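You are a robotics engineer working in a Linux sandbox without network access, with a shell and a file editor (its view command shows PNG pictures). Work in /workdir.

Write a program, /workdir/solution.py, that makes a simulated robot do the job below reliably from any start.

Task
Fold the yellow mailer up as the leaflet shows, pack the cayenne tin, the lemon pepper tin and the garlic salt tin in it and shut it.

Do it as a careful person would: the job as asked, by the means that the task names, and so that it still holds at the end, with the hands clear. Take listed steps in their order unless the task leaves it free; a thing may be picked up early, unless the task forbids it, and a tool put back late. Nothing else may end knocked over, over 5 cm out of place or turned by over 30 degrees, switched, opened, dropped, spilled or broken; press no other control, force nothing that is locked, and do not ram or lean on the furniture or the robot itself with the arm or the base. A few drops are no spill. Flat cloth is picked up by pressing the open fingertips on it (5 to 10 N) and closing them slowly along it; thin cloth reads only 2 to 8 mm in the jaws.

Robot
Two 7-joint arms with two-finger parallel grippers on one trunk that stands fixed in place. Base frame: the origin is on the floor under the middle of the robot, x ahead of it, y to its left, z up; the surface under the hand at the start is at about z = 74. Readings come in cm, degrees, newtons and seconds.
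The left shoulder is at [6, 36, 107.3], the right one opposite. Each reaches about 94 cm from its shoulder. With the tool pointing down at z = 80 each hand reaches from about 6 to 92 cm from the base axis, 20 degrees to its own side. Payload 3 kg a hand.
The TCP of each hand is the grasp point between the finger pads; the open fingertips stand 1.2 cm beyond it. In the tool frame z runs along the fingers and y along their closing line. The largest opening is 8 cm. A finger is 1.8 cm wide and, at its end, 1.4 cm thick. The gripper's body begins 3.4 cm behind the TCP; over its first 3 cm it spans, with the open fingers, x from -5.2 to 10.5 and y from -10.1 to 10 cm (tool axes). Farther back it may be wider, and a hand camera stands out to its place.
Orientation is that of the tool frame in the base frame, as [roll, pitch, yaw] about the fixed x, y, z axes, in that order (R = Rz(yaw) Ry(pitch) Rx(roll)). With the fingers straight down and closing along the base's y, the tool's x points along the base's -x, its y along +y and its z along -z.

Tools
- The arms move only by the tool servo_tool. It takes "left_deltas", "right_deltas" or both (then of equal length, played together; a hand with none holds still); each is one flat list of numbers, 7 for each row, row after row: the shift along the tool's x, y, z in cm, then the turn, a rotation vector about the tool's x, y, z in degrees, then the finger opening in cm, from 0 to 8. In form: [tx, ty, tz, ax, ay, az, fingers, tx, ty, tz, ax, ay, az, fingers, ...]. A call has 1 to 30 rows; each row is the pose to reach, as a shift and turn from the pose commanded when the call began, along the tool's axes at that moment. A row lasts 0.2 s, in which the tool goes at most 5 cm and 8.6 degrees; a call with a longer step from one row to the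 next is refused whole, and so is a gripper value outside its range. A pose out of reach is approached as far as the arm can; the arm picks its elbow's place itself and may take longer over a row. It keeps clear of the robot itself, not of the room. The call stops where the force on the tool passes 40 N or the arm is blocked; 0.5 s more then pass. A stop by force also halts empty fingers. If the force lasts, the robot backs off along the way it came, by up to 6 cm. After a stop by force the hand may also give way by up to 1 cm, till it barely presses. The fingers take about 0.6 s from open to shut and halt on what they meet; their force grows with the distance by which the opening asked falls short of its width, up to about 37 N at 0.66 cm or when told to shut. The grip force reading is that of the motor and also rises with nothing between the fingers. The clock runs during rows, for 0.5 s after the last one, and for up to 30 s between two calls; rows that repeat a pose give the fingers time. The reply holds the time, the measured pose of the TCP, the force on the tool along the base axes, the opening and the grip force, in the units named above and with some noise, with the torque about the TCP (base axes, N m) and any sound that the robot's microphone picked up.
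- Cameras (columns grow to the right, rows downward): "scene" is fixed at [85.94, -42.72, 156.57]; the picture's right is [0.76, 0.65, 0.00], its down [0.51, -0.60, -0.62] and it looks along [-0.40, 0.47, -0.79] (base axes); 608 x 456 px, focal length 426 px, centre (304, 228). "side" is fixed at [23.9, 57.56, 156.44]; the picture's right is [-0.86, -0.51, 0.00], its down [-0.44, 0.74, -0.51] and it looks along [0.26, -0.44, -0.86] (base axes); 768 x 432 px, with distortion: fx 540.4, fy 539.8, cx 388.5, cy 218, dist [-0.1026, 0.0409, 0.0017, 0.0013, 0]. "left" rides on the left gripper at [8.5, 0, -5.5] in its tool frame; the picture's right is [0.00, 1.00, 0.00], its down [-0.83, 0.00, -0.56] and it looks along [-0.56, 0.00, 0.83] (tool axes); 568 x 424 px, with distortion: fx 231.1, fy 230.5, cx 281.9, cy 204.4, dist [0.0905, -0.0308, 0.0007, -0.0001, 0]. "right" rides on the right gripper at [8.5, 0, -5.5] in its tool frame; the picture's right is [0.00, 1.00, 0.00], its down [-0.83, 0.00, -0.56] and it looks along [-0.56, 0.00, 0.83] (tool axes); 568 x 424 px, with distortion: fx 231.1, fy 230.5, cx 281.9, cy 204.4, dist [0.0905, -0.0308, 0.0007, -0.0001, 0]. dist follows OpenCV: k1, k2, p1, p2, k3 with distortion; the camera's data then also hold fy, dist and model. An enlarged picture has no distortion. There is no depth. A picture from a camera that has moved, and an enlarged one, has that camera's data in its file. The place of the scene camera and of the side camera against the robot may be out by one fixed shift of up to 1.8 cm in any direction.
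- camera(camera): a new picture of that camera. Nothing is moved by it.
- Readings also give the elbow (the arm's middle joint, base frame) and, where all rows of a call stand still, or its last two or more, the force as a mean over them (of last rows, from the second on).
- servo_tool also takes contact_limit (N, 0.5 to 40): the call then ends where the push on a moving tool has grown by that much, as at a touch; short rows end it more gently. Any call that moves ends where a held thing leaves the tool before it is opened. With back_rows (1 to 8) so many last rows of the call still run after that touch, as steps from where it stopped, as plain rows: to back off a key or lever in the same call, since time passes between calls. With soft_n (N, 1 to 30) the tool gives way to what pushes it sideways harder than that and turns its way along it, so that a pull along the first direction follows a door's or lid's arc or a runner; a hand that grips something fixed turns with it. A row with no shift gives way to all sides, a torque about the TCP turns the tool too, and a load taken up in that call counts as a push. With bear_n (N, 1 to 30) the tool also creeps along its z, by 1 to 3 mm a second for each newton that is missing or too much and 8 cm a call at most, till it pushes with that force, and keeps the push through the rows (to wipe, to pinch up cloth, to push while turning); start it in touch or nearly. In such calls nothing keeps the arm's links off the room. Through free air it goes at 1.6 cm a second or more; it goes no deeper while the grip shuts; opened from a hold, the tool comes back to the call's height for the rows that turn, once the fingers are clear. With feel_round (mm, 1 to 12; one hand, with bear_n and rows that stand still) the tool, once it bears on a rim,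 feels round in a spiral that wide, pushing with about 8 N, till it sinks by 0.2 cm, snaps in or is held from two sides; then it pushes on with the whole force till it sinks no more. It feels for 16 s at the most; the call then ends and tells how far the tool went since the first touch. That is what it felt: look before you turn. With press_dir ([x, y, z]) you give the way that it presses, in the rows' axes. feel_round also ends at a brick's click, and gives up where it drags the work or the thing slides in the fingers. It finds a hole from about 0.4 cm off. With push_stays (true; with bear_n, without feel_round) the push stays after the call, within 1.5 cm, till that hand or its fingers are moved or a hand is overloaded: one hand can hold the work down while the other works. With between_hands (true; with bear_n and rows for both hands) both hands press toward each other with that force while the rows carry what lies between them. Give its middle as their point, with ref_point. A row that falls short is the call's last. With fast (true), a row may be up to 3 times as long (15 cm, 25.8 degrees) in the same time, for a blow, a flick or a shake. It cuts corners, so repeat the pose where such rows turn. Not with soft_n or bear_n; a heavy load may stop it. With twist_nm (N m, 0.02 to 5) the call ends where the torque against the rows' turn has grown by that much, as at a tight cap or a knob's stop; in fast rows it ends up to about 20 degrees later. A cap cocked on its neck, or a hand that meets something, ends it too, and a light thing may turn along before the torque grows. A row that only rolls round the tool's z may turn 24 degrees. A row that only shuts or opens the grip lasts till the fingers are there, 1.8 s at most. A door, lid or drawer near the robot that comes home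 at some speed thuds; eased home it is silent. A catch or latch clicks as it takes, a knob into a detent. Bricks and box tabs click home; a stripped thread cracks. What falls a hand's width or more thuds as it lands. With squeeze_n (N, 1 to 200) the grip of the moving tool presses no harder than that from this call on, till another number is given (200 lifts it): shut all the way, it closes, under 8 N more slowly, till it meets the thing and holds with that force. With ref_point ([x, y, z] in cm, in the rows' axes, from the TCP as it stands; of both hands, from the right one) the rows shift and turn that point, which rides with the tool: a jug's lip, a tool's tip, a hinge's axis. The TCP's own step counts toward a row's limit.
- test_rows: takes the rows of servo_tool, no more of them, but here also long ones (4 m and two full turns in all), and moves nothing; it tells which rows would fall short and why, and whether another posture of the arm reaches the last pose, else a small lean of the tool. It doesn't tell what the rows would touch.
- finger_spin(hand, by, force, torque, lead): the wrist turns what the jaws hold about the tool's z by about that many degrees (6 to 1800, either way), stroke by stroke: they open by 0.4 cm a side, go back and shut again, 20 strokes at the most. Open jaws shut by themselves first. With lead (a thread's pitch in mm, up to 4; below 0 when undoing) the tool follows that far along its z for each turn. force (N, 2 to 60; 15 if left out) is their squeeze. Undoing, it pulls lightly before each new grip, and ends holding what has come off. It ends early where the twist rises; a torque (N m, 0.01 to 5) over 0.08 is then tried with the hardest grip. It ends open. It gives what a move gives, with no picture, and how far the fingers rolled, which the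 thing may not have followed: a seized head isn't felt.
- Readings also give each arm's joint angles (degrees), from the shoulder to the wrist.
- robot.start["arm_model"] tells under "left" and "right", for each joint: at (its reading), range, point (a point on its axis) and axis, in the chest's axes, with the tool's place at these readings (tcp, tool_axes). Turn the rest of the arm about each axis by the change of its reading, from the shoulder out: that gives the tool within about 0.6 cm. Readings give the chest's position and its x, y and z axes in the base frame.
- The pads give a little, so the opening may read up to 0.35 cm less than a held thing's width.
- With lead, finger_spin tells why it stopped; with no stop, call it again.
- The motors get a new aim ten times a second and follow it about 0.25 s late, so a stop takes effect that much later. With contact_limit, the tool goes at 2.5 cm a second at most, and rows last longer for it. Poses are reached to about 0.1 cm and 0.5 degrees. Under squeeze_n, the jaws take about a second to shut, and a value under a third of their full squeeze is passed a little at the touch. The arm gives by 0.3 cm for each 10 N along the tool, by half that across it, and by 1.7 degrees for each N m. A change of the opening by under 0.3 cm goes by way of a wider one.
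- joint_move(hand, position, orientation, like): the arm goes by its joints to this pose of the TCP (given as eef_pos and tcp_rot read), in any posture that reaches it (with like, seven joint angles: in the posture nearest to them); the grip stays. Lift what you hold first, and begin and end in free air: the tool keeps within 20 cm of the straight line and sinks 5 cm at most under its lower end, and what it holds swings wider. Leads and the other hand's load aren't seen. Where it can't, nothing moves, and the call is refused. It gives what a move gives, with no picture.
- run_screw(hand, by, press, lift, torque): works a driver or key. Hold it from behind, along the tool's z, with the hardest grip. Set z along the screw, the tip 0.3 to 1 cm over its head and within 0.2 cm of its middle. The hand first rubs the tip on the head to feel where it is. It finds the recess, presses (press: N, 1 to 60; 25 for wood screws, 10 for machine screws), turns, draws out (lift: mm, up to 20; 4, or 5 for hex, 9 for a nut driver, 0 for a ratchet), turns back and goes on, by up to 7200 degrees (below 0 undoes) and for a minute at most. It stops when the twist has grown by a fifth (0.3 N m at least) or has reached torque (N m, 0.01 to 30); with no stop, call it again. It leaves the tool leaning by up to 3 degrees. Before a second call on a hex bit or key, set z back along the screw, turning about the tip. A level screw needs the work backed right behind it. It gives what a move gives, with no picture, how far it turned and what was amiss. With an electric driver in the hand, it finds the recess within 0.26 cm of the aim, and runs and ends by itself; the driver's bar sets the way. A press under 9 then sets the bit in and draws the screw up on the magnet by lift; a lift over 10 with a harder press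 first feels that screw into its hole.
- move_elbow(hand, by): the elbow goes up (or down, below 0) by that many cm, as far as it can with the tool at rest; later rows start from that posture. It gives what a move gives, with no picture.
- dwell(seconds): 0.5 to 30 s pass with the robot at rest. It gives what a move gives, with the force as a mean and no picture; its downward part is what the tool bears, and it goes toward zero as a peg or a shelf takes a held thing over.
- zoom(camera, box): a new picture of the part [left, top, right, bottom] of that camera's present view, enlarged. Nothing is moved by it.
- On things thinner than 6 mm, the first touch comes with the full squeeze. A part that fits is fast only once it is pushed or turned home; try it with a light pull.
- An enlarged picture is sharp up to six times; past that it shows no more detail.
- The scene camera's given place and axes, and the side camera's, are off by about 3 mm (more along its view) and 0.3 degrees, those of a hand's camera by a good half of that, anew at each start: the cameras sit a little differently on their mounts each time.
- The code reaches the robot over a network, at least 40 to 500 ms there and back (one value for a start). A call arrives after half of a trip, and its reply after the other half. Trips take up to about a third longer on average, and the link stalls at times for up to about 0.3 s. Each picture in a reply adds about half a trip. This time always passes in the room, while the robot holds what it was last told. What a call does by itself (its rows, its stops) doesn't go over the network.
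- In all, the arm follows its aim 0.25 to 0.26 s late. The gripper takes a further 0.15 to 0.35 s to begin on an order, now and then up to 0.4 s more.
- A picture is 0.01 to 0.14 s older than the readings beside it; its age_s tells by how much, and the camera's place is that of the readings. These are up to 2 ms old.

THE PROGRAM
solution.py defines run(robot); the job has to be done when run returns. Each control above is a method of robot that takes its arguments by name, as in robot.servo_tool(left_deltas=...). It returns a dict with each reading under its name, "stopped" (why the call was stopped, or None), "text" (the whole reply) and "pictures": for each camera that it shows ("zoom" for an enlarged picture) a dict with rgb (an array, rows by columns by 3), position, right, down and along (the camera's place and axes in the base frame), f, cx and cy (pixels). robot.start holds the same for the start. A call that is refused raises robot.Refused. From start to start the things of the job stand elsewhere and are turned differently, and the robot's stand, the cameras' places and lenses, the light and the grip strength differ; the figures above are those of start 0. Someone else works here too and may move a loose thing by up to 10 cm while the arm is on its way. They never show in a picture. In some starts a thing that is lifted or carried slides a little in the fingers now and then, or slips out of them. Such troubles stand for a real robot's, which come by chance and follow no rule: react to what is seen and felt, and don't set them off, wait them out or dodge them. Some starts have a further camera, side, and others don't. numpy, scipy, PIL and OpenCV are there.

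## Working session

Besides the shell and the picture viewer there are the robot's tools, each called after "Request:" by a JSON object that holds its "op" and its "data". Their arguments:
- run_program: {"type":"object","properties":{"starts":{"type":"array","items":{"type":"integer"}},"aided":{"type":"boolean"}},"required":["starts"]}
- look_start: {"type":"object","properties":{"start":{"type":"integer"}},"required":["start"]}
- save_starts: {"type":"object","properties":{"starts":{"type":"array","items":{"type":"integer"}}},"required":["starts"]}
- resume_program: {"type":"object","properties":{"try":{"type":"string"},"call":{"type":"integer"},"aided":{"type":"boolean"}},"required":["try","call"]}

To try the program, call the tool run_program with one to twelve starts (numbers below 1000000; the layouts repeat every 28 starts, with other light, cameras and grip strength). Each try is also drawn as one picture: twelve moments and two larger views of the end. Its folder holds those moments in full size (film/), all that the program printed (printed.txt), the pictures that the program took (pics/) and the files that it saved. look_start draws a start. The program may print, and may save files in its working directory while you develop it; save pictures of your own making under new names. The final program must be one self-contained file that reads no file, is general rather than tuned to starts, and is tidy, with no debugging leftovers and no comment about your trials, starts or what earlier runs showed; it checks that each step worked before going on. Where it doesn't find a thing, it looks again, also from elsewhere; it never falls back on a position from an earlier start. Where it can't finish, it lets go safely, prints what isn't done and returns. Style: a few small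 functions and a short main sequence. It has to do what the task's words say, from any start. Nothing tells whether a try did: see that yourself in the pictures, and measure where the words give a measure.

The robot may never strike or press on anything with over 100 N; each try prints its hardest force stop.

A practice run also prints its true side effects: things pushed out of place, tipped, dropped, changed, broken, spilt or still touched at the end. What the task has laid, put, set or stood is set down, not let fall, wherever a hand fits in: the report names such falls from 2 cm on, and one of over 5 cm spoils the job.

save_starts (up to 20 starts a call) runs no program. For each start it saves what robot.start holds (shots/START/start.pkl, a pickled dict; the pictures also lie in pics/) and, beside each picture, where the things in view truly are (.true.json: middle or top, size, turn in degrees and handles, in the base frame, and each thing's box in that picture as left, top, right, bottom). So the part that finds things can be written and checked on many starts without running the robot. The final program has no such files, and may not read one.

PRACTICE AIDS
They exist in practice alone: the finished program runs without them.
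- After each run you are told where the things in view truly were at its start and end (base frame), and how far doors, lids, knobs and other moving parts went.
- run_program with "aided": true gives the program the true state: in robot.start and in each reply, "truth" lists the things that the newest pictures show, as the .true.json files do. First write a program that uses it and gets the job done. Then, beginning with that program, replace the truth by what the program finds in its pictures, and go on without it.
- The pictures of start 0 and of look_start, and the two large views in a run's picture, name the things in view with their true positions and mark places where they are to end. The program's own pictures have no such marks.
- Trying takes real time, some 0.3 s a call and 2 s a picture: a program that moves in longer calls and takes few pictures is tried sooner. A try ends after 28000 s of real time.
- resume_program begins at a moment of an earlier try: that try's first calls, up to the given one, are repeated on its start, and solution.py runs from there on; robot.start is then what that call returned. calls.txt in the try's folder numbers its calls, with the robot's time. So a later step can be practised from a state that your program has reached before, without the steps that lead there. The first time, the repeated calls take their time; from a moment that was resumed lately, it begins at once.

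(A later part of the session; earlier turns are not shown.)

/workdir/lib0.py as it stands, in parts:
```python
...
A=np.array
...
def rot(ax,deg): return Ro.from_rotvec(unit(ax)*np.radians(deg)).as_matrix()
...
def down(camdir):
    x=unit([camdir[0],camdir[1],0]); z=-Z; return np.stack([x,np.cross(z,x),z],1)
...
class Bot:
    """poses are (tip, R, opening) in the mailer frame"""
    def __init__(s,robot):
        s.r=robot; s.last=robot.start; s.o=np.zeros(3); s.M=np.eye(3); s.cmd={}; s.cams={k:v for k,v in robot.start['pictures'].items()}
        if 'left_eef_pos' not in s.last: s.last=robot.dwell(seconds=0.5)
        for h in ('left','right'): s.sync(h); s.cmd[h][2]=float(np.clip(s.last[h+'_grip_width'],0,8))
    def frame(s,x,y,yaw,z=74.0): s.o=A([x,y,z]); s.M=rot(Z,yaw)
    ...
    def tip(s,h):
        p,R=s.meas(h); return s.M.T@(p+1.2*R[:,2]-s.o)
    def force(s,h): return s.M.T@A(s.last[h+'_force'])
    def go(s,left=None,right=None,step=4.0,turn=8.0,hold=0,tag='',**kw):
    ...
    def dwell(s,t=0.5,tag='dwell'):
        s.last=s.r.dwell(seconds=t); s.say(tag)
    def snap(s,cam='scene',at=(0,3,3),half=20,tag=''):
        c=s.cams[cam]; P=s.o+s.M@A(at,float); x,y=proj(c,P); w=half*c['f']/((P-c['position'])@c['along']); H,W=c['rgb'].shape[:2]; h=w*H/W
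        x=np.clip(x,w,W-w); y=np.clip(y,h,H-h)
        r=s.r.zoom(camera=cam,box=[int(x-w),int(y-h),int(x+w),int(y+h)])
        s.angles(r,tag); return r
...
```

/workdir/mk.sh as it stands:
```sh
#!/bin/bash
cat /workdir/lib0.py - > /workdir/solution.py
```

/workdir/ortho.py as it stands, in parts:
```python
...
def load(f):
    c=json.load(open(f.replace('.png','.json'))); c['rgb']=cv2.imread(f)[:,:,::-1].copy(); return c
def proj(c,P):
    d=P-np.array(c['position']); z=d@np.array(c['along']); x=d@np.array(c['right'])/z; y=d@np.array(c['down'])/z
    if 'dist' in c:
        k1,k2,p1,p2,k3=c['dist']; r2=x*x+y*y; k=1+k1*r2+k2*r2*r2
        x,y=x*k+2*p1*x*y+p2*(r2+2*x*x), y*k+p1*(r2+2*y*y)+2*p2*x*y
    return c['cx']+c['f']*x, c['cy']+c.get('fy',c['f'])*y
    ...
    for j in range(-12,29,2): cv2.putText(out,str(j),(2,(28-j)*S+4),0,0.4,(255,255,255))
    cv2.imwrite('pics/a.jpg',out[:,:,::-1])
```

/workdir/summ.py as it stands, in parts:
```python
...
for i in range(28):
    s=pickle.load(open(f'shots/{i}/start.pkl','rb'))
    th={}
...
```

Request:
{"op": "run_program", "data": {"starts": [12], "aided": true}}

```text
start 12: the program ran to its end; ended at 39 s after 19 calls; force stops 1, the hardest at 40 N; side effects: fry mailer is still touched; fry mailer front is still touched; picture: runs/010_start12/film.png
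truly, at the start (base frame, cm): yellow mailer middle [50.3, 18.9, 74.1], turned -89.0 degrees; cayenne tin middle [80.7, -22.1, 75.6], turned 90.0 degrees; yellow mailer inside top [50.7, 18.9, 74.3], turned -89.0 degrees; lemon pepper tin middle [72.2, -21.7, 75.6], turned 85.0 degrees; garlic salt tin middle [63.7, -21.3, 75.6], turned 91.0 degrees; small teal board middle [72.2, -21.7, 74.4], turned 87.0 degrees; yellow mailer back wall middle [58.5, 19.0, 74.1], turned to -0.0 degrees (shut 90.0, open 0.0); yellow mailer lid middle [66.4, 19.1, 74.1], turned to -0.0 degrees (shut 90.0, open 0.0); yellow mailer right back ear middle [58.5, 7.3, 74.1], turned to 0.0 degrees (shut 90.0, open 0.0); yellow mailer left back ear middle [58.1, 30.7, 74.1], turned to 0.0 degrees (shut 90.0, open 0.0); yellow mailer right lid wing middle [66.6, 8.3, 74.1], turned to 0.0 degrees (shut 90.0, open 0.0); yellow mailer left lid wing middle [66.2, 30.0, 74.1], turned to 0.0 degrees (shut 90.0, open 0.0); yellow mailer right outer wall middle [50.6, 6.1, 74.1], turned to -0.0 degrees (shut 90.0, open 0.0); yellow mailer left outer wall middle [50.1, 31.7, 74.1], turned to -0.0 degrees (shut 90.0, open 0.0); yellow mailer tuck flap middle [74.0, 19.3, 74.1], turned to -0.0 degrees (shut 90.0, open 0.0); yellow mailer front wall middle [42.3, 18.7, 74.1], turned to 0.0 degrees (shut 90.0, open 0.0)
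truly, at the end (base frame, cm): yellow mailer middle [51.8, 23.2, 74.2], turned -97.0 degrees; cayenne tin middle [80.7, -22.1, 75.6], turned 90.0 degrees; yellow mailer inside top [52.2, 23.1, 74.3], turned -97.0 degrees; lemon pepper tin middle [72.2, -21.7, 75.6], turned 85.0 degrees; garlic salt tin middle [63.7, -21.3, 75.6], turned 91.0 degrees; yellow mailer front wall middle [43.8, 24.1, 74.2], turned to 0.0 degrees (shut 90.0, open 0.0); yellow mailer right inner wall middle [49.6, 4.0, 74.2], turned to -0.0 degrees (shut 90.0, open 0.0); yellow mailer right wall top middle [50.0, 7.2, 74.2], turned to -0.0 degrees (shut 90.0, open 0.0); yellow mailer right front ear middle [42.6, 12.7, 75.2], turned to 28.6 degrees (shut 90.0, open 0.0); yellow mailer right outer wall middle [50.3, 10.5, 74.2], turned to 0.0 degrees (shut 90.0, open 0.0); yellow mailer back wall middle [59.9, 22.2, 74.2], turned to -0.0 degrees (shut 90.0, open 0.0); yellow mailer left front ear middle [45.3, 35.8, 74.2], turned to 0.0 degrees (shut 90.0, open 0.0); yellow mailer right back ear middle [58.4, 10.6, 74.2], turned to 0.0 degrees (shut 90.0, open 0.0); yellow mailer left outer wall middle [53.3, 35.9, 74.2], turned to -0.0 degrees (shut 90.0, open 0.0); yellow mailer left back ear middle [61.1, 33.9, 74.2], turned to 0.0 degrees (shut 90.0, open 0.0); yellow mailer left wall top middle [53.7, 39.2, 74.2], turned to 0.0 degrees (shut 90.0, open 0.0)
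truly, parts that move: yellow mailer back wall turns from 90 (shut) to 0 (open) degrees: -0 at the start, -0 to -0 on the way, -0 at the end; yellow mailer lid turns from 90 (shut) to 0 (open) degrees: -0 at the start, -0 to -0 on the way, -0 at the end; yellow mailer right back ear turns from 90 (shut) to 0 (open) degrees: 0 at the start, 0 to 0 on the way, 0 at the end; yellow mailer left back ear turns from 90 (shut) to 0 (open) degrees: 0 at the start, 0 to 0 on the way, 0 at the end; yellow mailer right lid wing turns from 90 (shut) to 0 (open) degrees: 0 at the start, 0 to 0 on the way, 0 at the end; yellow mailer left lid wing turns from 90 (shut) to 0 (open) degrees: 0 at the start, 0 to 0 on the way, 0 at the end; yellow mailer right outer wall turns from 90 (shut) to 0 (open) degrees: -0 at the start, -0 to 0.1 on the way, 0 at the end; yellow mailer left outer wall turns from 90 (shut) to 0 (open) degrees: -0 at the start, -0 to -0 on the way, -0 at the end
[2]  t=3.0 L tip[-1.96 -4.02  9.98] cmd[-2. -4. 10.] F[-0.1 -0.3  0. ] g0.0 R tip[19.94 -7.47 10.15] cmd[20.  -7.5 10. ] F[-0.3 -0.4 -0.2] g0.01
[3]  t=4.2 L tip[-1.96 -3.95  0.76] cmd[-2.  -4.   0.8] F[ 0.7 -1.1 -0.5] g0.0 R tip[15.99 -7.51  1.05] cmd[16.  -7.5  1. ] F[-0.2 -0.1  0.7] g0.01
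[4]  t=5.5 L tip[-2.04 -3.99  0.32] cmd[-2.  -4.  -0.3] F[-2.5 -2.8 16.1] g0.0 R tip[15.96 -7.52  0.11] cmd[16.   -7.5   0.05] F[-0.8  0.3  0.1] g0.01
   [5]  M[50.3, 18.9, 74.1],-89.0,0
arc [11.95 -7.49  4.62] [ 3.1 -2.1  7.5] [71.5] None
  back [14.47 -7.49  2.64] [ 0.1 -0.2  0.8] [33.3] None
fold 75 [11.84 -7.57  2.62] [-0.2 -0.7 -0.1] [73.7] None
   back [15.04 -7.58  2.62] [ 0.5 -0.2  1.2] [37.2] None
fold 90 [12.39 -7.49  2.66] [-0.6  0.3 -0.5] [44.4] stopped in row 6 (right hand): the force on the tool passed its limit at 40 N (the readings are from after the stop); the commanded pose is now the measured one
   back [15.03 -7.52  2.67] [0.  0.  0.5] [37.2] None
fold 105 [ 9.88 -7.52  2.59] [-0.1 -0.2  0.8] [30.6] None
   back [14.93 -7.47  2.63] [ 0.5 -0.4 -0.2] [30.6] None
fold 120 [ 9.14 -7.51  2.58] [-0.4  0.4  0.2] [28.6] None
   back [14.92 -7.47  2.62] [ 0.3  1.2 -0.4] [28.6] None
fold 135 [ 8.17 -7.53  2.69] [-0.  -0.1  0.1] [28.6] None
   back [15.03 -7.54  2.7 ] [0.1 0.1 0.6] [28.6] None
dwell [15.03 -7.54  2.69] [ 0.9 -0.   0.2] [28.6] None
   [19]  M[51.8, 23.2, 74.2],-97.0,0 rfe=29
```

```bash
cd /workdir; ./mk.sh <<'E'
def run(robot):
    b=Bot(robot); b.frame(50.3,18.9,-89)
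    RL=down([-1,0,0]); RR=down([-1,0,0])
    b.go(left=((-7,-4,10),RL,0),right=((20,-7.5,10),RR,0))
    b.go(left=((-7,-4,0.8),),right=((16,-7.5,1),))
    b.go(left=((-7,-4,-0.3),),right=((16,-7.5,0.05),),step=0.3)
    b.snap(at=(12,-6,2),half=15)
    b.say=lambda tag,hs=0: tag and print(tag,np.round(b.tip('right'),2),np.round(b.force('right'),1),[t['now'] for t in b.last['truth'] if 'right front ear' in t['name']],b.last['stopped'])
    c=9.5;r=4.5
    b.go(right=[((c+0.9+r*np.cos(a),-7.5,0.05+r*np.sin(a)),rot(Y,max(0,np.degrees(a)-40)*0)@RR) for a in np.radians(np.arange(0,61,5))],step=0.5,tag='arc')
    R=rot(Y,40)@RR
    def P(a,r=3.6):
        d=A([np.cos(np.radians(a)),0,np.sin(np.radians(a))]); n=A([d[2],0,-d[0]])
        corner=-np.sign(R[:,0]@n)*0.9*R[:,0]
        return (A([c,-7.5,0.14])+r*d+0.14*n-corner,R)
    b.go(right=[((15,-7.5,3.5),),((17,-7.5,2),R),((15,-7.5,1.0),R)],step=1,tag='  back')
    b.go(right=P(45),step=0.6,tag='in')
    for a in (60,90,105,120,135,150,165):
        b.go(right=[P(x) for x in np.arange(45,a+1,7.5)],step=0.7,hold=5,tag='fold %d'%a)
        if a==90: b.snap(at=(12,-6,2),half=15)
        b.go(right=[P(x) for x in np.arange(a,44,-15)]+[((15,-7.5,1.2),R)],step=1.5,hold=2,tag='   back')
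    b.dwell(5)
    b.snap(at=(12,-6,2),half=15)
    robot.camera(camera='right')
E
```

```text
(no output)
```

Request:
{"op": "run_program", "data": {"starts": [12], "aided": true}}

```text
start 12: the program ran to its end; ended at 68 s after 25 calls; force stops 0; side effects: fry mailer is still touched; fry mailer front is still touched; picture: runs/011_start12/film.png
truly, at the start (base frame, cm): yellow mailer middle [50.3, 18.9, 74.1], turned -89.0 degrees; cayenne tin middle [80.7, -22.1, 75.6], turned 90.0 degrees; yellow mailer inside top [50.7, 18.9, 74.3], turned -89.0 degrees; lemon pepper tin middle [72.2, -21.7, 75.6], turned 85.0 degrees; garlic salt tin middle [63.7, -21.3, 75.6], turned 91.0 degrees; small teal board middle [72.2, -21.7, 74.4], turned 87.0 degrees; yellow mailer back wall middle [58.5, 19.0, 74.1], turned to -0.0 degrees (shut 90.0, open 0.0); yellow mailer lid middle [66.4, 19.1, 74.1], turned to -0.0 degrees (shut 90.0, open 0.0); yellow mailer right back ear middle [58.5, 7.3, 74.1], turned to 0.0 degrees (shut 90.0, open 0.0); yellow mailer left back ear middle [58.1, 30.7, 74.1], turned to 0.0 degrees (shut 90.0, open 0.0); yellow mailer right lid wing middle [66.6, 8.3, 74.1], turned to 0.0 degrees (shut 90.0, open 0.0); yellow mailer left lid wing middle [66.2, 30.0, 74.1], turned to 0.0 degrees (shut 90.0, open 0.0); yellow mailer right outer wall middle [50.6, 6.1, 74.1], turned to -0.0 degrees (shut 90.0, open 0.0); yellow mailer left outer wall middle [50.1, 31.7, 74.1], turned to -0.0 degrees (shut 90.0, open 0.0); yellow mailer tuck flap middle [74.0, 19.3, 74.1], turned to -0.0 degrees (shut 90.0, open 0.0); yellow mailer front wall middle [42.3, 18.7, 74.1], turned to 0.0 degrees (shut 90.0, open 0.0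)
truly, at the end (base frame, cm): yellow mailer middle [50.4, 18.9, 74.1], turned -89.0 degrees; cayenne tin middle [80.7, -22.1, 75.6], turned 90.0 degrees; yellow mailer inside top [50.8, 18.9, 74.3], turned -89.0 degrees; lemon pepper tin middle [72.2, -21.7, 75.6], turned 85.0 degrees; garlic salt tin middle [63.7, -21.3, 75.6], turned 91.0 degrees; yellow mailer right front ear middle [42.6, 7.0, 74.2], turned to 0.9 degrees (shut 90.0, open 0.0); yellow mailer left front ear middle [42.2, 30.5, 74.2], turned to 0.0 degrees (shut 90.0, open 0.0); yellow mailer left outer wall middle [50.2, 31.7, 74.2], turned to 0.0 degrees (shut 90.0, open 0.0); yellow mailer right wall top middle [50.6, 2.8, 74.2], turned to -0.0 degrees (shut 90.0, open 0.0); yellow mailer front wall middle [42.3, 18.8, 74.2], turned to 0.1 degrees (shut 90.0, open 0.0); yellow mailer right outer wall middle [50.6, 6.1, 74.2], turned to -0.0 degrees (shut 90.0, open 0.0); yellow mailer right inner wall middle [50.7, -0.4, 74.2], turned to -0.0 degrees (shut 90.0, open 0.0); yellow mailer left wall top middle [50.1, 35.0, 74.2], turned to -0.0 degrees (shut 90.0, open 0.0); yellow mailer left back ear middle [58.2, 30.7, 74.1], turned to 0.0 degrees (shut 90.0, open 0.0); yellow mailer left inner wall middle [50.1, 38.2, 74.2], turned to -0.0 degrees (shut 90.0, open 0.0); yellow mailer back wall middle [58.5, 19.0, 74.2], turned to -0.0 degrees (shut 90.0, open 0.0)
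truly, parts that move: yellow mailer back wall turns from 90 (shut) to 0 (open) degrees: -0 at the start, -0 to -0 on the way, -0 at the end; yellow mailer lid turns from 90 (shut) to 0 (open) degrees: -0 at the start, -0 to -0 on the way, -0 at the end; yellow mailer right back ear turns from 90 (shut) to 0 (open) degrees: 0 at the start, 0 to 0 on the way, 0 at the end; yellow mailer left back ear turns from 90 (shut) to 0 (open) degrees: 0 at the start, 0 to 0 on the way, 0 at the end; yellow mailer right lid wing turns from 90 (shut) to 0 (open) degrees: 0 at the start, 0 to 0 on the way, 0 at the end; yellow mailer left lid wing turns from 90 (shut) to 0 (open) degrees: 0 at the start, 0 to 0 on the way, 0 at the end; yellow mailer right outer wall turns from 90 (shut) to 0 (open) degrees: -0 at the start, -0 to -0 on the way, -0 at the end; yellow mailer left outer wall turns from 90 (shut) to 0 (open) degrees: -0 at the start, -0 to -0 on the way, 0 at the end
[2]  t=3.4 L tip[-7.04 -4.01  9.92] cmd[-7. -4. 10.] F[-0.1 -0.2 -0.2] g0.0 R tip[19.98 -7.49 10.16] cmd[20.  -7.5 10. ] F[-0.1 -0.4 -0.3] g0.01
[3]  t=4.5 L tip[-7.   -4.    0.79] cmd[-7.  -4.   0.8] F[ 0.5 -1.2 -0.5] g0.0 R tip[16.01 -7.49  0.95] cmd[16.  -7.5  1. ] F[-0.  -0.1  0.3] g0.01
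[4]  t=5.9 L tip[-7.01 -3.94  0.32] cmd[-7.  -4.  -0.3] F[ 0.1 -1.6 14.7] g0.0 R tip[16.01 -7.49  0.1 ] cmd[16.   -7.5   0.05] F[ 0.5 -0.3 -0.2] g0.01
   [5]  M[50.3, 18.9, 74.1],-89.0,0
arc [12.64 -7.53  4.03] [ 0.1 -0.2 -0.9] [1.0] None
  back [15.07 -7.52  1.  ] [ 0.8 -0.4  0.5] [1.0] None
in [12.91 -7.53  2.03] [-0.2  0.4  0.8] [1.0] None
fold 60 [12.19 -7.56  2.59] [ 0.7 -0.7 -0.4] [1.0] None
   back [15.   -7.56  1.18] [ 0.1 -0.2  0.4] [1.0] None
fold 90 [10.36 -7.49  3.21] [0.  0.4 0. ] [1.0] None
   [12]  M[50.4, 18.9, 74.1],-89.0,0 rfe=1
   back [14.97 -7.54  1.23] [-0.1  0.6 -0.2] [1.0] None
fold 105 [ 9.42 -7.53  3.06] [ 0.5 -0.2 -0.4] [1.0] None
   back [15.04 -7.51  1.23] [ 1.1 -0.   0.4] [1.0] None
fold 120 [ 8.52 -7.51  2.8 ] [-0.3  0.7  1.2] [1.0] None
   back [15.01 -7.55  1.19] [-0.5  0.3 -0.1] [1.0] None
fold 135 [ 7.74 -7.6   2.23] [ 0.4 -0.3  0.1] [1.0] None
   back [14.98 -7.56  1.27] [-0.2 -0.9 -0.9] [1.0] None
fold 150 [ 5.78 -7.47  2.65] [-0.1 -0.1  0.2] [0.9] None
   back [15.   -7.52  1.18] [ 1.3  0.4 -0.9] [0.9] None
fold 165 [ 5.36 -7.6   1.88] [ 1.  -0.4  0.2] [0.9] None
   back [14.99 -7.49  1.29] [-0.7  0.6 -0.2] [0.9] None
dwell [14.98 -7.5   1.29] [ 0.3 -0.5 -0.2] [0.9] None
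   [25]  M[50.4, 18.9, 74.1],-89.0,0 rfe=1
```

```bash
cd /workdir; python3 - <<'E'
s=open('solution.py').read()
s=s.replace("right=((16,-7.5,0.05),),step=0.3)","right=((16,-7.5,-0.02),),step=0.3)")
s=s.replace("    c=9.5;r=4.5\n","    c=9.5;r=4.5\n    b.go(right=((14.9,-7.5,0),),step=0.4,hold=2,tag='push')\n")
open('solution.py','w').write(s)
E
```

```text
(no output)
```

Request:
{"op": "run_program", "data": {"starts": [12], "aided": true}}

```text
start 12: the program ran to its end; ended at 69 s after 26 calls; force stops 0; side effects: fry mailer is still touched; fry mailer front is still touched; picture: runs/012_start12/film.png
truly, at the start (base frame, cm): yellow mailer middle [50.3, 18.9, 74.1], turned -89.0 degrees; cayenne tin middle [80.7, -22.1, 75.6], turned 90.0 degrees; yellow mailer inside top [50.7, 18.9, 74.3], turned -89.0 degrees; lemon pepper tin middle [72.2, -21.7, 75.6], turned 85.0 degrees; garlic salt tin middle [63.7, -21.3, 75.6], turned 91.0 degrees; small teal board middle [72.2, -21.7, 74.4], turned 87.0 degrees; yellow mailer back wall middle [58.5, 19.0, 74.1], turned to -0.0 degrees (shut 90.0, open 0.0); yellow mailer lid middle [66.4, 19.1, 74.1], turned to -0.0 degrees (shut 90.0, open 0.0); yellow mailer right back ear middle [58.5, 7.3, 74.1], turned to 0.0 degrees (shut 90.0, open 0.0); yellow mailer left back ear middle [58.1, 30.7, 74.1], turned to 0.0 degrees (shut 90.0, open 0.0); yellow mailer right lid wing middle [66.6, 8.3, 74.1], turned to 0.0 degrees (shut 90.0, open 0.0); yellow mailer left lid wing middle [66.2, 30.0, 74.1], turned to 0.0 degrees (shut 90.0, open 0.0); yellow mailer right outer wall middle [50.6, 6.1, 74.1], turned to -0.0 degrees (shut 90.0, open 0.0); yellow mailer left outer wall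 middle [50.1, 31.7, 74.1], turned to -0.0 degrees (shut 90.0, open 0.0); yellow mailer tuck flap middle [74.0, 19.3, 74.1], turned to -0.0 degrees (shut 90.0, open 0.0); yellow mailer front wall middle [42.3, 18.7, 74.1], turned to 0.0 degrees (shut 90.0, open 0.0)
truly, at the end (base frame, cm): yellow mailer middle [50.4, 18.9, 74.1], turned -89.0 degrees; cayenne tin middle [80.7, -22.1, 75.6], turned 90.0 degrees; yellow mailer inside top [50.8, 18.9, 74.3], turned -89.0 degrees; lemon pepper tin middle [72.2, -21.7, 75.6], turned 85.0 degrees; garlic salt tin middle [63.7, -21.3, 75.6], turned 91.0 degrees; yellow mailer right front ear middle [42.6, 9.3, 76.4], turned to 91.0 degrees (shut 90.0, open 0.0); yellow mailer left front ear middle [42.3, 30.5, 74.2], turned to 0.0 degrees (shut 90.0, open 0.0); yellow mailer left outer wall middle [50.2, 31.7, 74.2], turned to 0.0 degrees (shut 90.0, open 0.0); yellow mailer right wall top middle [50.7, 2.8, 74.2], turned to -0.0 degrees (shut 90.0, open 0.0); yellow mailer front wall middle [42.3, 18.8, 74.2], turned to 0.0 degrees (shut 90.0, open 0.0); yellow mailer right outer wall middle [50.6, 6.1, 74.2], turned to 0.0 degrees (shut 90.0, open 0.0); yellow mailer right inner wall middle [50.7, -0.4, 74.2], turned to -0.0 degrees (shut 90.0, open 0.0); yellow mailer left wall top middle [50.1, 35.0, 74.2], turned to -0.0 degrees (shut 90.0, open 0.0); yellow mailer left back ear middle [58.2, 30.8, 74.1], turned to 0.0 degrees (shut 90.0, open 0.0); yellow mailer left inner wall middle [50.1, 38.2, 74.2], turned to -0.0 degrees (shut 90.0, open 0.0); yellow mailer back wall middle [58.5, 19.0, 74.2], turned to -0.0 degrees (shut 90.0, open 0.0)
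truly, parts that move: yellow mailer back wall turns from 90 (shut) to 0 (open) degrees: -0 at the start, -0 to -0 on the way, -0 at the end; yellow mailer lid turns from 90 (shut) to 0 (open) degrees: -0 at the start, -0 to -0 on the way, -0 at the end; yellow mailer right back ear turns from 90 (shut) to 0 (open) degrees: 0 at the start, 0 to 0 on the way, 0 at the end; yellow mailer left back ear turns from 90 (shut) to 0 (open) degrees: 0 at the start, 0 to 0 on the way, 0 at the end; yellow mailer right lid wing turns from 90 (shut) to 0 (open) degrees: 0 at the start, 0 to 0 on the way, 0 at the end; yellow mailer left lid wing turns from 90 (shut) to 0 (open) degrees: 0 at the start, 0 to 0 on the way, 0 at the end; yellow mailer right outer wall turns from 90 (shut) to 0 (open) degrees: -0 at the start, -0 to -0 on the way, 0 at the end; yellow mailer left outer wall turns from 90 (shut) to 0 (open) degrees: -0 at the start, -0 to -0 on the way, 0 at the end
[2]  t=3.3 L tip[-7.05 -4.04  9.99] cmd[-7. -4. 10.] F[-0.1 -0.2 -0.2] g0.0 R tip[20.03 -7.47 10.15] cmd[20.  -7.5 10. ] F[-0.3 -0.4 -0.2] g0.01
[3]  t=4.5 L tip[-6.98 -3.94  0.71] cmd[-7.  -4.   0.8] F[ 0.6 -1.1 -0.7] g0.0 R tip[16.06 -7.42  0.95] cmd[16.  -7.5  1. ] F[0.1 0.1 0.3] g0.01
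[4]  t=5.9 L tip[-7.02 -3.93  0.32] cmd[-7.  -4.  -0.3] F[-0.2 -3.6 14.6] g0.0 R tip[16.01 -7.49  0.03] cmd[16.   -7.5  -0.02] F[0.1 0.3 1.3] g0.01
   [5]  M[50.3, 18.9, 74.1],-89.0,0
push [15.11 -7.52  0.02] [ 7.3 -1.6  4.3] [-0.0] None
arc [12.83 -7.48  4.23] [ 5.3 -3.3  6.2] [60.0] None
  back [15.   -7.55  1.  ] [-0.2 -0.1  0.5] [26.6] None
in [12.87 -7.54  2.04] [ 1.2 -0.8 -0.5] [45.9] None
fold 60 [12.09 -7.55  2.62] [ 0.9 -0.2  0. ] [59.9] None
   back [15.04 -7.51  1.24] [0.  0.4 0. ] [30.0] None
fold 90 [10.38 -7.53  3.2 ] [ 0.7  0.6 -0.2] [89.0] None
   [13]  M[50.4, 18.9, 74.1],-89.0,0 rfe=89
   back [15.04 -7.53  1.15] [ 0.5 -0.2 -0.4] [45.7] None
fold 105 [ 9.51 -7.53  3.11] [ 1.8 -0.1  1.2] [103.4] None
   back [14.98 -7.6   1.2 ] [-0.3  0.7  1.2] [53.9] None
fold 120 [ 8.6  -7.5   2.81] [0.3 0.9 0.1] [118.4] None
   back [15.   -7.56  1.24] [ 0.4 -0.3  0.1] [62.5] None
fold 135 [ 7.79 -7.53  2.25] [-0.1  0.6  0.8] [134.4] None
   back [15.02 -7.53  1.16] [ 0.4 -0.3 -0.2] [71.8] None
fold 150 [ 5.85 -7.56  2.68] [0.9 0.6 1.5] [149.3] None
   back [14.96 -7.55  1.16] [-0.  -0.4  0.7] [82.0] None
fold 165 [ 5.43 -7.52  1.81] [0.  0.4 0.3] [165.0] None
   back [14.97 -7.55  1.2 ] [ 0.1  0.5 -0.3] [91.0] None
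dwell [14.97 -7.54  1.21] [ 0.1 -0.3  0.5] [91.0] None
   [26]  M[50.4, 18.9, 74.1],-89.0,0 rfe=91
```

```bash
cd /workdir; head -14 runs/012_start12/calls.txt | tr '\n' ';'; ./mk.sh <<'E'
def run(robot):
    b=Bot(robot); b.frame(50.3,18.9,-89)
    b.say=lambda tag,hs=0: tag and print(tag,np.round(b.force('right'),1),[t['now'] for t in b.last['truth'] if 'right front ear' in t['name']],b.last['stopped'] or '')
    robot.camera(camera='side')
    c=9.5; RR=down([-1,0,0])
    R=rot(Y,40)@RR
    def P(a,r=3.6):
        d=A([np.cos(np.radians(a)),0,np.sin(np.radians(a))]); n=A([d[2],0,-d[0]])
        corner=-np.sign(R[:,0]@n)*0.9*R[:,0]
        return (A([c,-7.5,0.14])+r*d+0.14*n-corner,R)
    for a,t in ((120,0),(120,0),(120,0),(120,3),(120,10),(120,30),(120,30),(120,0)):
        b.go(right=[P(x) for x in np.arange(45,a+1,15)],step=1.5,tag='fold %d %d'%(a,t))
        if t: b.dwell(t)
        b.go(right=[P(x) for x in np.arange(a,44,-15)]+[((15,-7.5,1.2),R)],step=1.5,hold=2,tag='   back')
    b.dwell(30)
    for a in (150,):
        b.go(right=[P(x) for x in np.arange(45,a+1,15)],step=1.5,tag='fold %d'%(a))
        b.dwell(20)
        b.go(right=[P(x) for x in np.arange(a,44,-15)]+[((15,-7.5,1.2),R)],step=1.5,hold=2,tag='   back')
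    b.dwell(30)
E
```

```text
1 3.3 s servo_tool;2 4.5 s servo_tool;3 5.9 s servo_tool;4 5.9 s zoom;5 7.5 s servo_tool;6 10.7 s servo_tool;7 13.4 s servo_tool;8 14.8 s servo_tool;9 16.9 s servo_tool;10 18.7 s servo_tool;11 22.2 s servo_tool;12 22.3 s zoom;13 24.5 s servo_tool;14 28.4 s servo_tool;
```

Request:
{"op": "resume_program", "data": {"try": "012_start12", "call": 11, "aided": true}}

```text
start 12: the program ran to its end; ended at 221 s after 26 calls; force stops 0; side effects: fry mailer is still touched; fry mailer front is still touched; picture: runs/013_start12/film.png
truly, at the start (base frame, cm): yellow mailer middle [50.3, 18.9, 74.1], turned -89.0 degrees; cayenne tin middle [80.7, -22.1, 75.6], turned 90.0 degrees; yellow mailer inside top [50.7, 18.9, 74.3], turned -89.0 degrees; lemon pepper tin middle [72.2, -21.7, 75.6], turned 85.0 degrees; garlic salt tin middle [63.7, -21.3, 75.6], turned 91.0 degrees; small teal board middle [72.2, -21.7, 74.4], turned 87.0 degrees; yellow mailer back wall middle [58.5, 19.0, 74.1], turned to -0.0 degrees (shut 90.0, open 0.0); yellow mailer lid middle [66.4, 19.1, 74.1], turned to -0.0 degrees (shut 90.0, open 0.0); yellow mailer right back ear middle [58.5, 7.3, 74.1], turned to 0.0 degrees (shut 90.0, open 0.0); yellow mailer left back ear middle [58.1, 30.7, 74.1], turned to 0.0 degrees (shut 90.0, open 0.0); yellow mailer right lid wing middle [66.6, 8.3, 74.1], turned to 0.0 degrees (shut 90.0, open 0.0); yellow mailer left lid wing middle [66.2, 30.0, 74.1], turned to 0.0 degrees (shut 90.0, open 0.0); yellow mailer right outer wall middle [50.6, 6.1, 74.1], turned to -0.0 degrees (shut 90.0, open 0.0); yellow mailer left outer wall middle [50.1, 31.7, 74.1], turned to -0.0 degrees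 (shut 90.0, open 0.0); yellow mailer tuck flap middle [74.0, 19.3, 74.1], turned to -0.0 degrees (shut 90.0, open 0.0); yellow mailer front wall middle [42.3, 18.7, 74.1], turned to 0.0 degrees (shut 90.0, open 0.0)
truly, at the end (base frame, cm): yellow mailer middle [50.4, 18.9, 74.1], turned -89.0 degrees; cayenne tin middle [80.7, -22.1, 75.6], turned 90.0 degrees; yellow mailer inside top [50.8, 18.9, 74.3], turned -89.0 degrees; lemon pepper tin middle [72.2, -21.7, 75.6], turned 85.0 degrees; garlic salt tin middle [63.7, -21.3, 75.6], turned 91.0 degrees; yellow mailer right front ear middle [42.6, 9.2, 76.4], turned to 89.3 degrees (shut 90.0, open 0.0); yellow mailer left front ear middle [42.3, 30.5, 74.2], turned to 0.1 degrees (shut 90.0, open 0.0); yellow mailer left outer wall middle [50.2, 31.7, 74.2], turned to 0.1 degrees (shut 90.0, open 0.0); yellow mailer right wall top middle [50.7, 2.8, 74.2], turned to -0.0 degrees (shut 90.0, open 0.0); yellow mailer front wall middle [42.4, 18.8, 74.2], turned to 0.0 degrees (shut 90.0, open 0.0); yellow mailer right outer wall middle [50.6, 6.1, 74.2], turned to -0.0 degrees (shut 90.0, open 0.0); yellow mailer right inner wall middle [50.7, -0.4, 74.2], turned to -0.0 degrees (shut 90.0, open 0.0); yellow mailer left wall top middle [50.2, 35.0, 74.2], turned to -0.0 degrees (shut 90.0, open 0.0); yellow mailer left back ear middle [58.2, 30.7, 74.1], turned to 0.0 degrees (shut 90.0, open 0.0); yellow mailer left inner wall middle [50.2, 38.2, 74.2], turned to -0.0 degrees (shut 90.0, open 0.0); yellow mailer back wall middle [58.5, 19.0, 74.2], turned to -0.0 degrees (shut 90.0, open 0.0)
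truly, parts that move: yellow mailer back wall turns from 90 (shut) to 0 (open) degrees: -0 at the start, -0 to -0 on the way, -0 at the end; yellow mailer lid turns from 90 (shut) to 0 (open) degrees: -0 at the start, -0 to -0 on the way, -0 at the end; yellow mailer right back ear turns from 90 (shut) to 0 (open) degrees: 0 at the start, 0 to 0 on the way, 0 at the end; yellow mailer left back ear turns from 90 (shut) to 0 (open) degrees: 0 at the start, 0 to 0 on the way, 0 at the end; yellow mailer right lid wing turns from 90 (shut) to 0 (open) degrees: 0 at the start, 0 to 0 on the way, 0 at the end; yellow mailer left lid wing turns from 90 (shut) to 0 (open) degrees: 0 at the start, 0 to 0 on the way, 0 at the end; yellow mailer right outer wall turns from 90 (shut) to 0 (open) degrees: -0 at the start, -0 to -0 on the way, -0 at the end; yellow mailer left outer wall turns from 90 (shut) to 0 (open) degrees: -0 at the start, -0 to 0.1 on the way, 0.1 at the end
fold 120 0 [ 0.8  0.6 -0.2] [119.7] 
   back [ 0.3 -0.7  0.5] [59.9] 
fold 120 0 [0.1 0.1 0.7] [119.9] 
   back [0.5 0.7 0.4] [62.6] 
fold 120 0 [ 1.  -0.4  0.6] [119.5] 
   back [-1.1 -1.3 -0.2] [64.4] 
fold 120 3 [ 0.7  0.7 -0.7] [120.0] 
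dwell [ 0.9 -0.5  0.3] [119.9] 
   back [-0.5  0.   0.5] [69.3] 
fold 120 10 [0.4 1.4 0.2] [119.2] 
dwell [ 1.4 -0.5 -1. ] [119.4] 
   back [-0.2 -1.2  0.1] [70.3] 
fold 120 30 [ 0.9  0.6 -0.5] [119.5] 
dwell [ 1.4 -1.   0.2] [119.4] 
   back [ 0.1 -0.6  0.4] [70.3] 
fold 120 30 [-0.3  0.4  0.2] [119.2] 
dwell [ 0.5  0.5 -0.1] [118.8] 
   back [-0.2  0.1 -0.4] [70.3] 
fold 120 0 [0.6 0.5 0.3] [120.6] 
   back [-0.7 -0.1 -0.4] [70.6] 
dwell [0.  0.3 0. ] [70.5] 
fold 150 [0.8 0.1 1.4] [149.1] 
dwell [ 0.6 -0.4  0.3] [149.3] 
   back [0.5 0.3 0.1] [89.4] 
dwell [-0.9 -0.8  0.1] [89.3]
```

```bash
cd /workdir; cat > lay.py <<'E'
import numpy as np, cv2, pickle, sys
from ortho import proj
S=2.6
tiles=[]
for i in range(28):
    s=pickle.load(open(f'shots/{i}/start.pkl','rb'))
    y,x=np.meshgrid(np.arange(80,-60,-1/S),np.arange(115,20,-1/S)); P=np.stack([x,y,0*x+74],-1)
    out=np.zeros(x.shape+(3,),np.uint8); best=np.full(x.shape,-1.)
    for n in ('side','scene'):
        c=s['pictures'][n]; u,v=proj(c,P); h,w=c['rgb'].shape[:2]
        im=cv2.remap(c['rgb'],u.astype('f4'),v.astype('f4'),cv2.INTER_LINEAR); ok=(u>1)&(v>1)&(u<w-2)&(v<h-2)
        sat=cv2.blur(cv2.cvtColor(im,cv2.COLOR_RGB2HSV)[...,1].astype(float),(5,5)); ok&=sat>best; out[ok]=im[ok]; best[ok]=sat[ok]
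    for a in range(30,111,10):
        for b in range(-60,81,10): cv2.circle(out,(int((80-b)*S),int((115-a)*S)),2 if (a==50 and b==0) else 1,(0,0,255) if b else (255,0,0),-1)
    cv2.putText(out,str(i),(2,14),0,0.5,(255,0,255),2); tiles.append(out)
tiles+=[tiles[0]*0]*2
cv2.imwrite('pics/a.jpg',np.vstack([np.hstack(tiles[k*5:k*5+5]) for k in range(6)])[:,:,::-1])
E
python3 lay.py
```

```text
(no output)
```

View /workdir/pics/a.jpg

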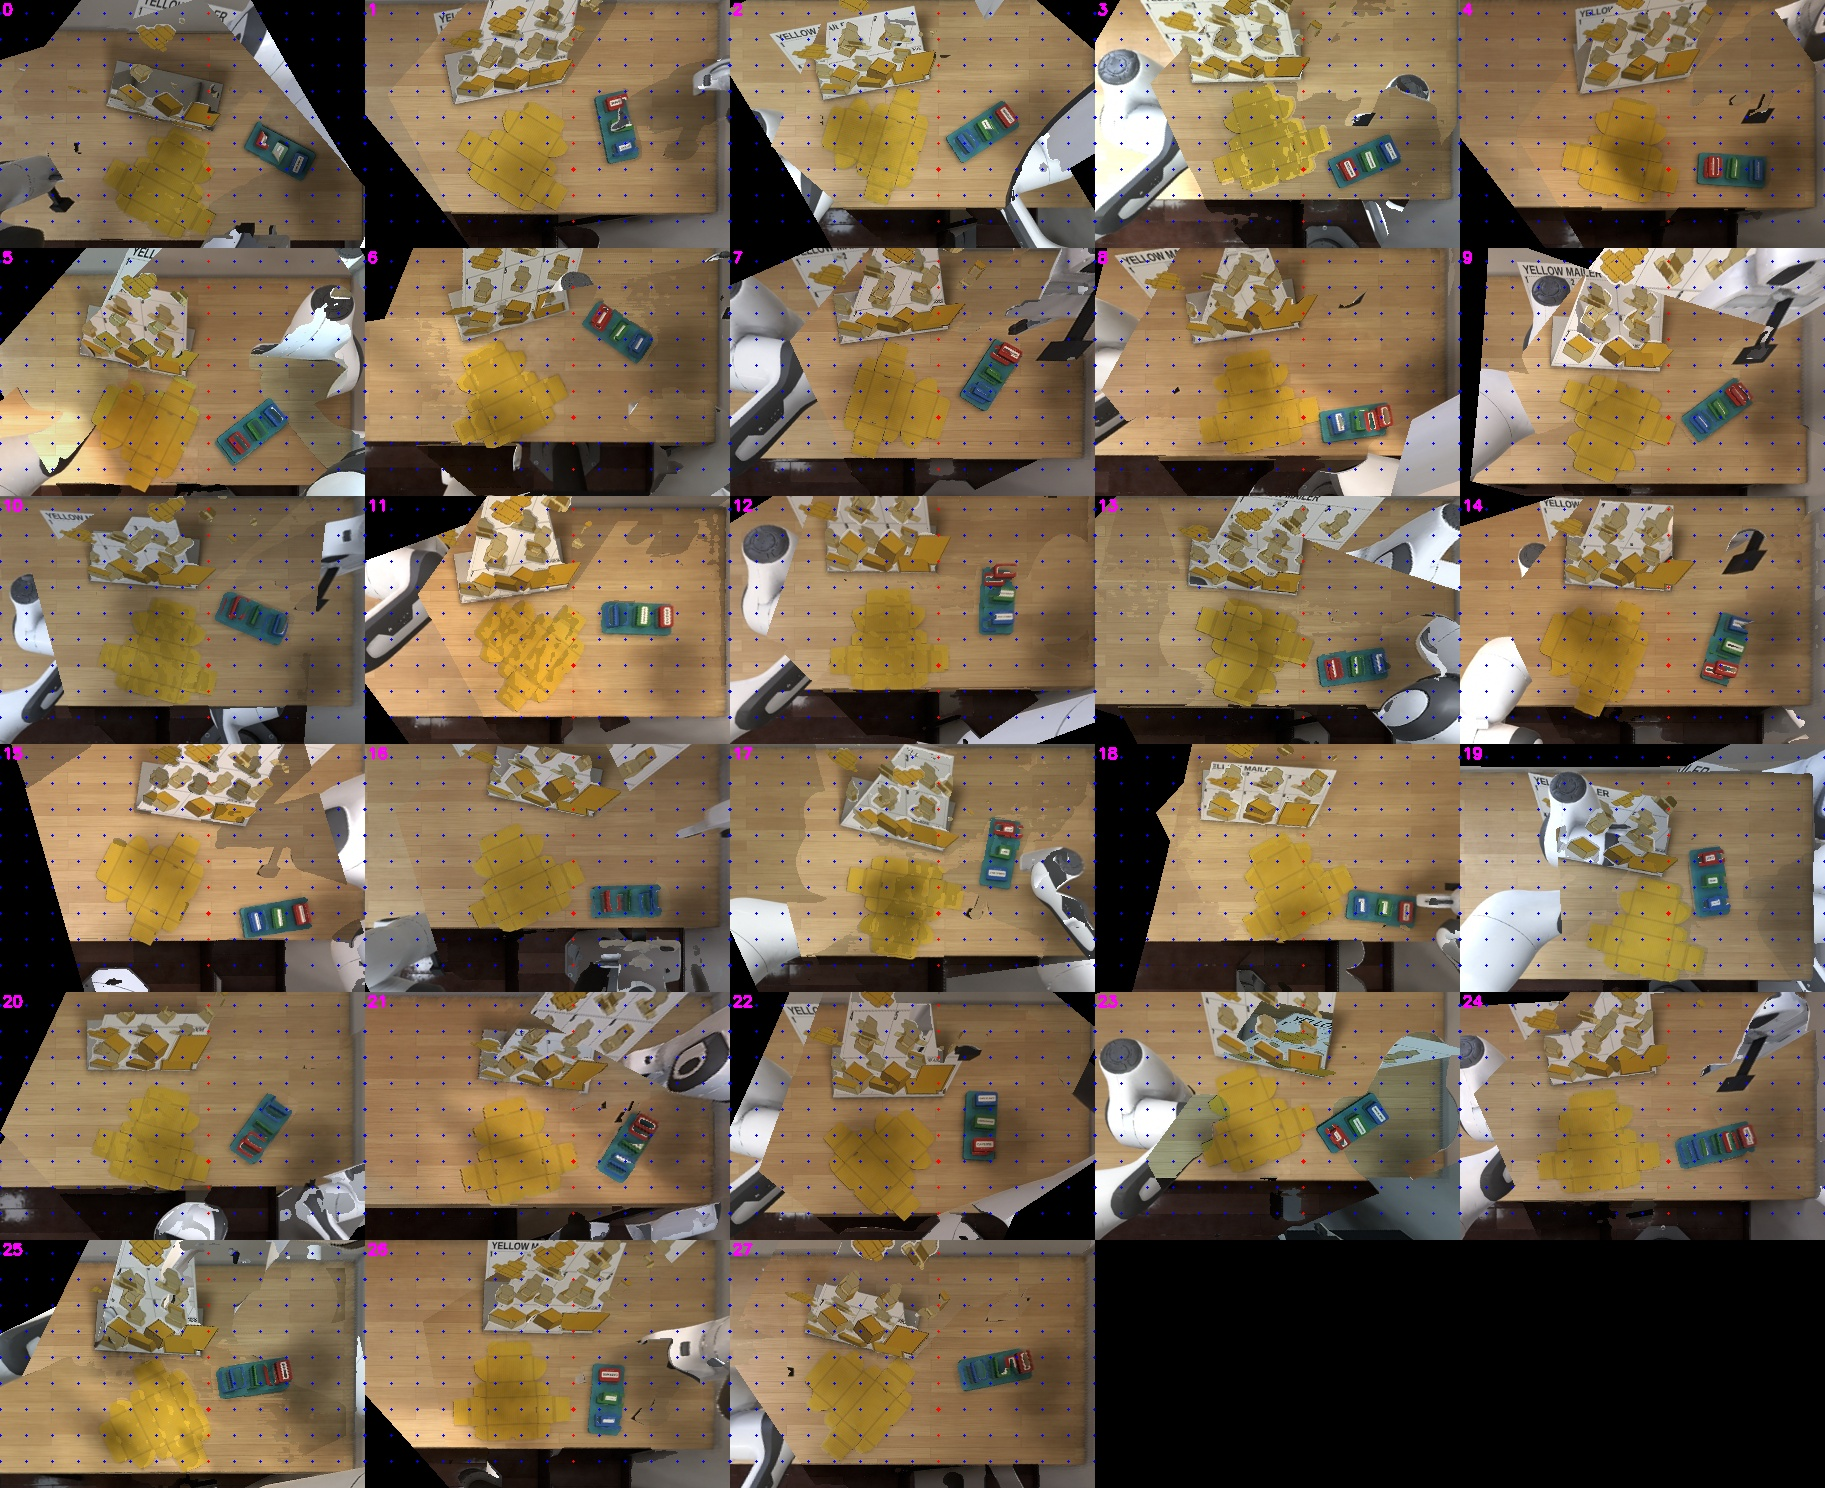

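```bash
cd /workdir; cat >> lib0.py <<'E'
def hand(cam,lean=0,roll=0):
    """camera toward heading cam (deg, mailer frame); lean>0 tips the wrist toward the camera side; roll>0 toward tool +y"""
    R=down([np.cos(np.radians(cam)),np.sin(np.radians(cam)),0])
    return R@rot(Y,-lean)@rot(X,roll)
def truth_pose(r):
    th={t['name'].replace('yellow mailer','').strip():t for t in r['truth']}
    loc={'front wall':(0,-5.15),'back wall':(0,5.15),'left outer wall':(-9.82,0),'right outer wall':(9.82,0)}
    a=[(0,0)];q=[th['']['centre'][:2]]
    for n,p in loc.items():
        if n in th: a.append(p); q.append(th[n]['pivot'][:2])
    for s,sg in (('left',-1),('right',1)):
        if s+' wall top' in th and s+' outer wall' in th and abs(th[s+' outer wall']['now'])<3: a.append((15.74*sg,0)); q.append(th[s+' wall top']['pivot'][:2])
    a=A(a,float)@[1,1j]; q=A(q)@[1,1j]; e=np.sum((q-q.mean())*np.conj(a-a.mean())); e/=abs(e); o=q.mean()-e*a.mean()
    return o.real,o.imag,np.degrees(np.angle(e))
def cs(a): return np.cos(np.radians(a)),np.sin(np.radians(a))
def touch(R,point,n,half=(0.9,1.4)):
    """tip position at which the fingertip block touches, at point, a face whose outward normal is n"""
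    n=A(n,float); c=-sum(np.clip((R[:,i]@n)*6,-1,1)*half[i]*R[:,i] for i in (0,1))
    return A(point,float)-c
def chain(angles,lens,v0=5.15):
    p=A([0,v0,0.14]); a=0
    for t,l in zip(angles,lens):
        a+=t; c,s=cs(a); p=p+l*A([0,c,s])
    n=A([0,s,-c]); return p+0.14*n,n
E
./mk.sh <<'E'
def run(robot):
    b=Bot(robot); b.frame(*truth_pose(robot.start))
    R=hand(-90); b.go(left=((0,2,12),R,8)); b.go(left=((0,2,1),)); b.go(left=((0,2,0),),step=0.3,hold=2,tag='press')
    p=b.cmd['left']; b.frame(53,22,0)
    b.go(left=((0,2,0),R),step=1.5,turn=4,hold=2,tag='drag')
    b.go(left=((0,2,12),))
    r=b.snap(half=30); print(truth_pose(r)); b.frame(*truth_pose(r))
    b.go(left=((0,28.5,8),hand(90),0),right=((0,-10,20),hand(-90,10),7))
    b.go(left=((0,28.5,1),),right=((0,-4,1.5),hand(-90,20)))
    b.go(left=((0,28.2,-0.02),),right=((0,-4,0.0),),step=0.3,hold=1,tag='hold')
    b.verbose=True
    b.go(left=((0,26.9,0),),step=0.4,hold=2,tag='edge')
    b.go(left=[((0,21.02+0.9+5.0*cs(a)[0],5.0*cs(a)[1]),) for a in range(0,71,7)],step=0.7,tag='arc')
    b.go(left=[((0,24.2,4.3),),((0,24.2,3),hand(90,10))],step=0.7,tag='down')
    def P(an,l,lean):
        R=hand(90,lean); return (touch(R,*chain(an,l)),R)
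    b.go(left=[P((55*t,35*t,80-35*t),(5.9,9.96,3),20+25*t) for t in np.linspace(0,1,6)],step=1.5,tag='curl')
    b.snap(at=(0,8,8),half=28); b.snap('side',at=(0,8,8),half=28)
    b.go(left=[((0,16,10),),((0,13,4.2),)],step=1.5,tag='under')
    b.snap(at=(0,8,8),half=28)
    b.go(left=[P((a,),(5.2,),45) for a in (60,75,90)],step=1.5,tag='90')
    b.snap(at=(0,8,8),half=28)
    b.go(left=[P((a,),(5.2,),45-(a-90)/4) for a in (105,120)],step=1,tag='120')
    b.go(left=[P((a,),(5.2,),45-(a-90)/4) for a in (135,150)],step=1,hold=2,tag='150')
    b.snap(at=(0,8,8),half=28); b.dwell(6)
    b.go(left=[P((a,),(5.2,),45-max(0,a-90)/4) for a in (135,120,105,90,75)]+[((0,20,8),)],step=1.5,hold=3,tag='free')
    b.snap(at=(0,8,8),half=28)
E
```

```text
(no output)
```

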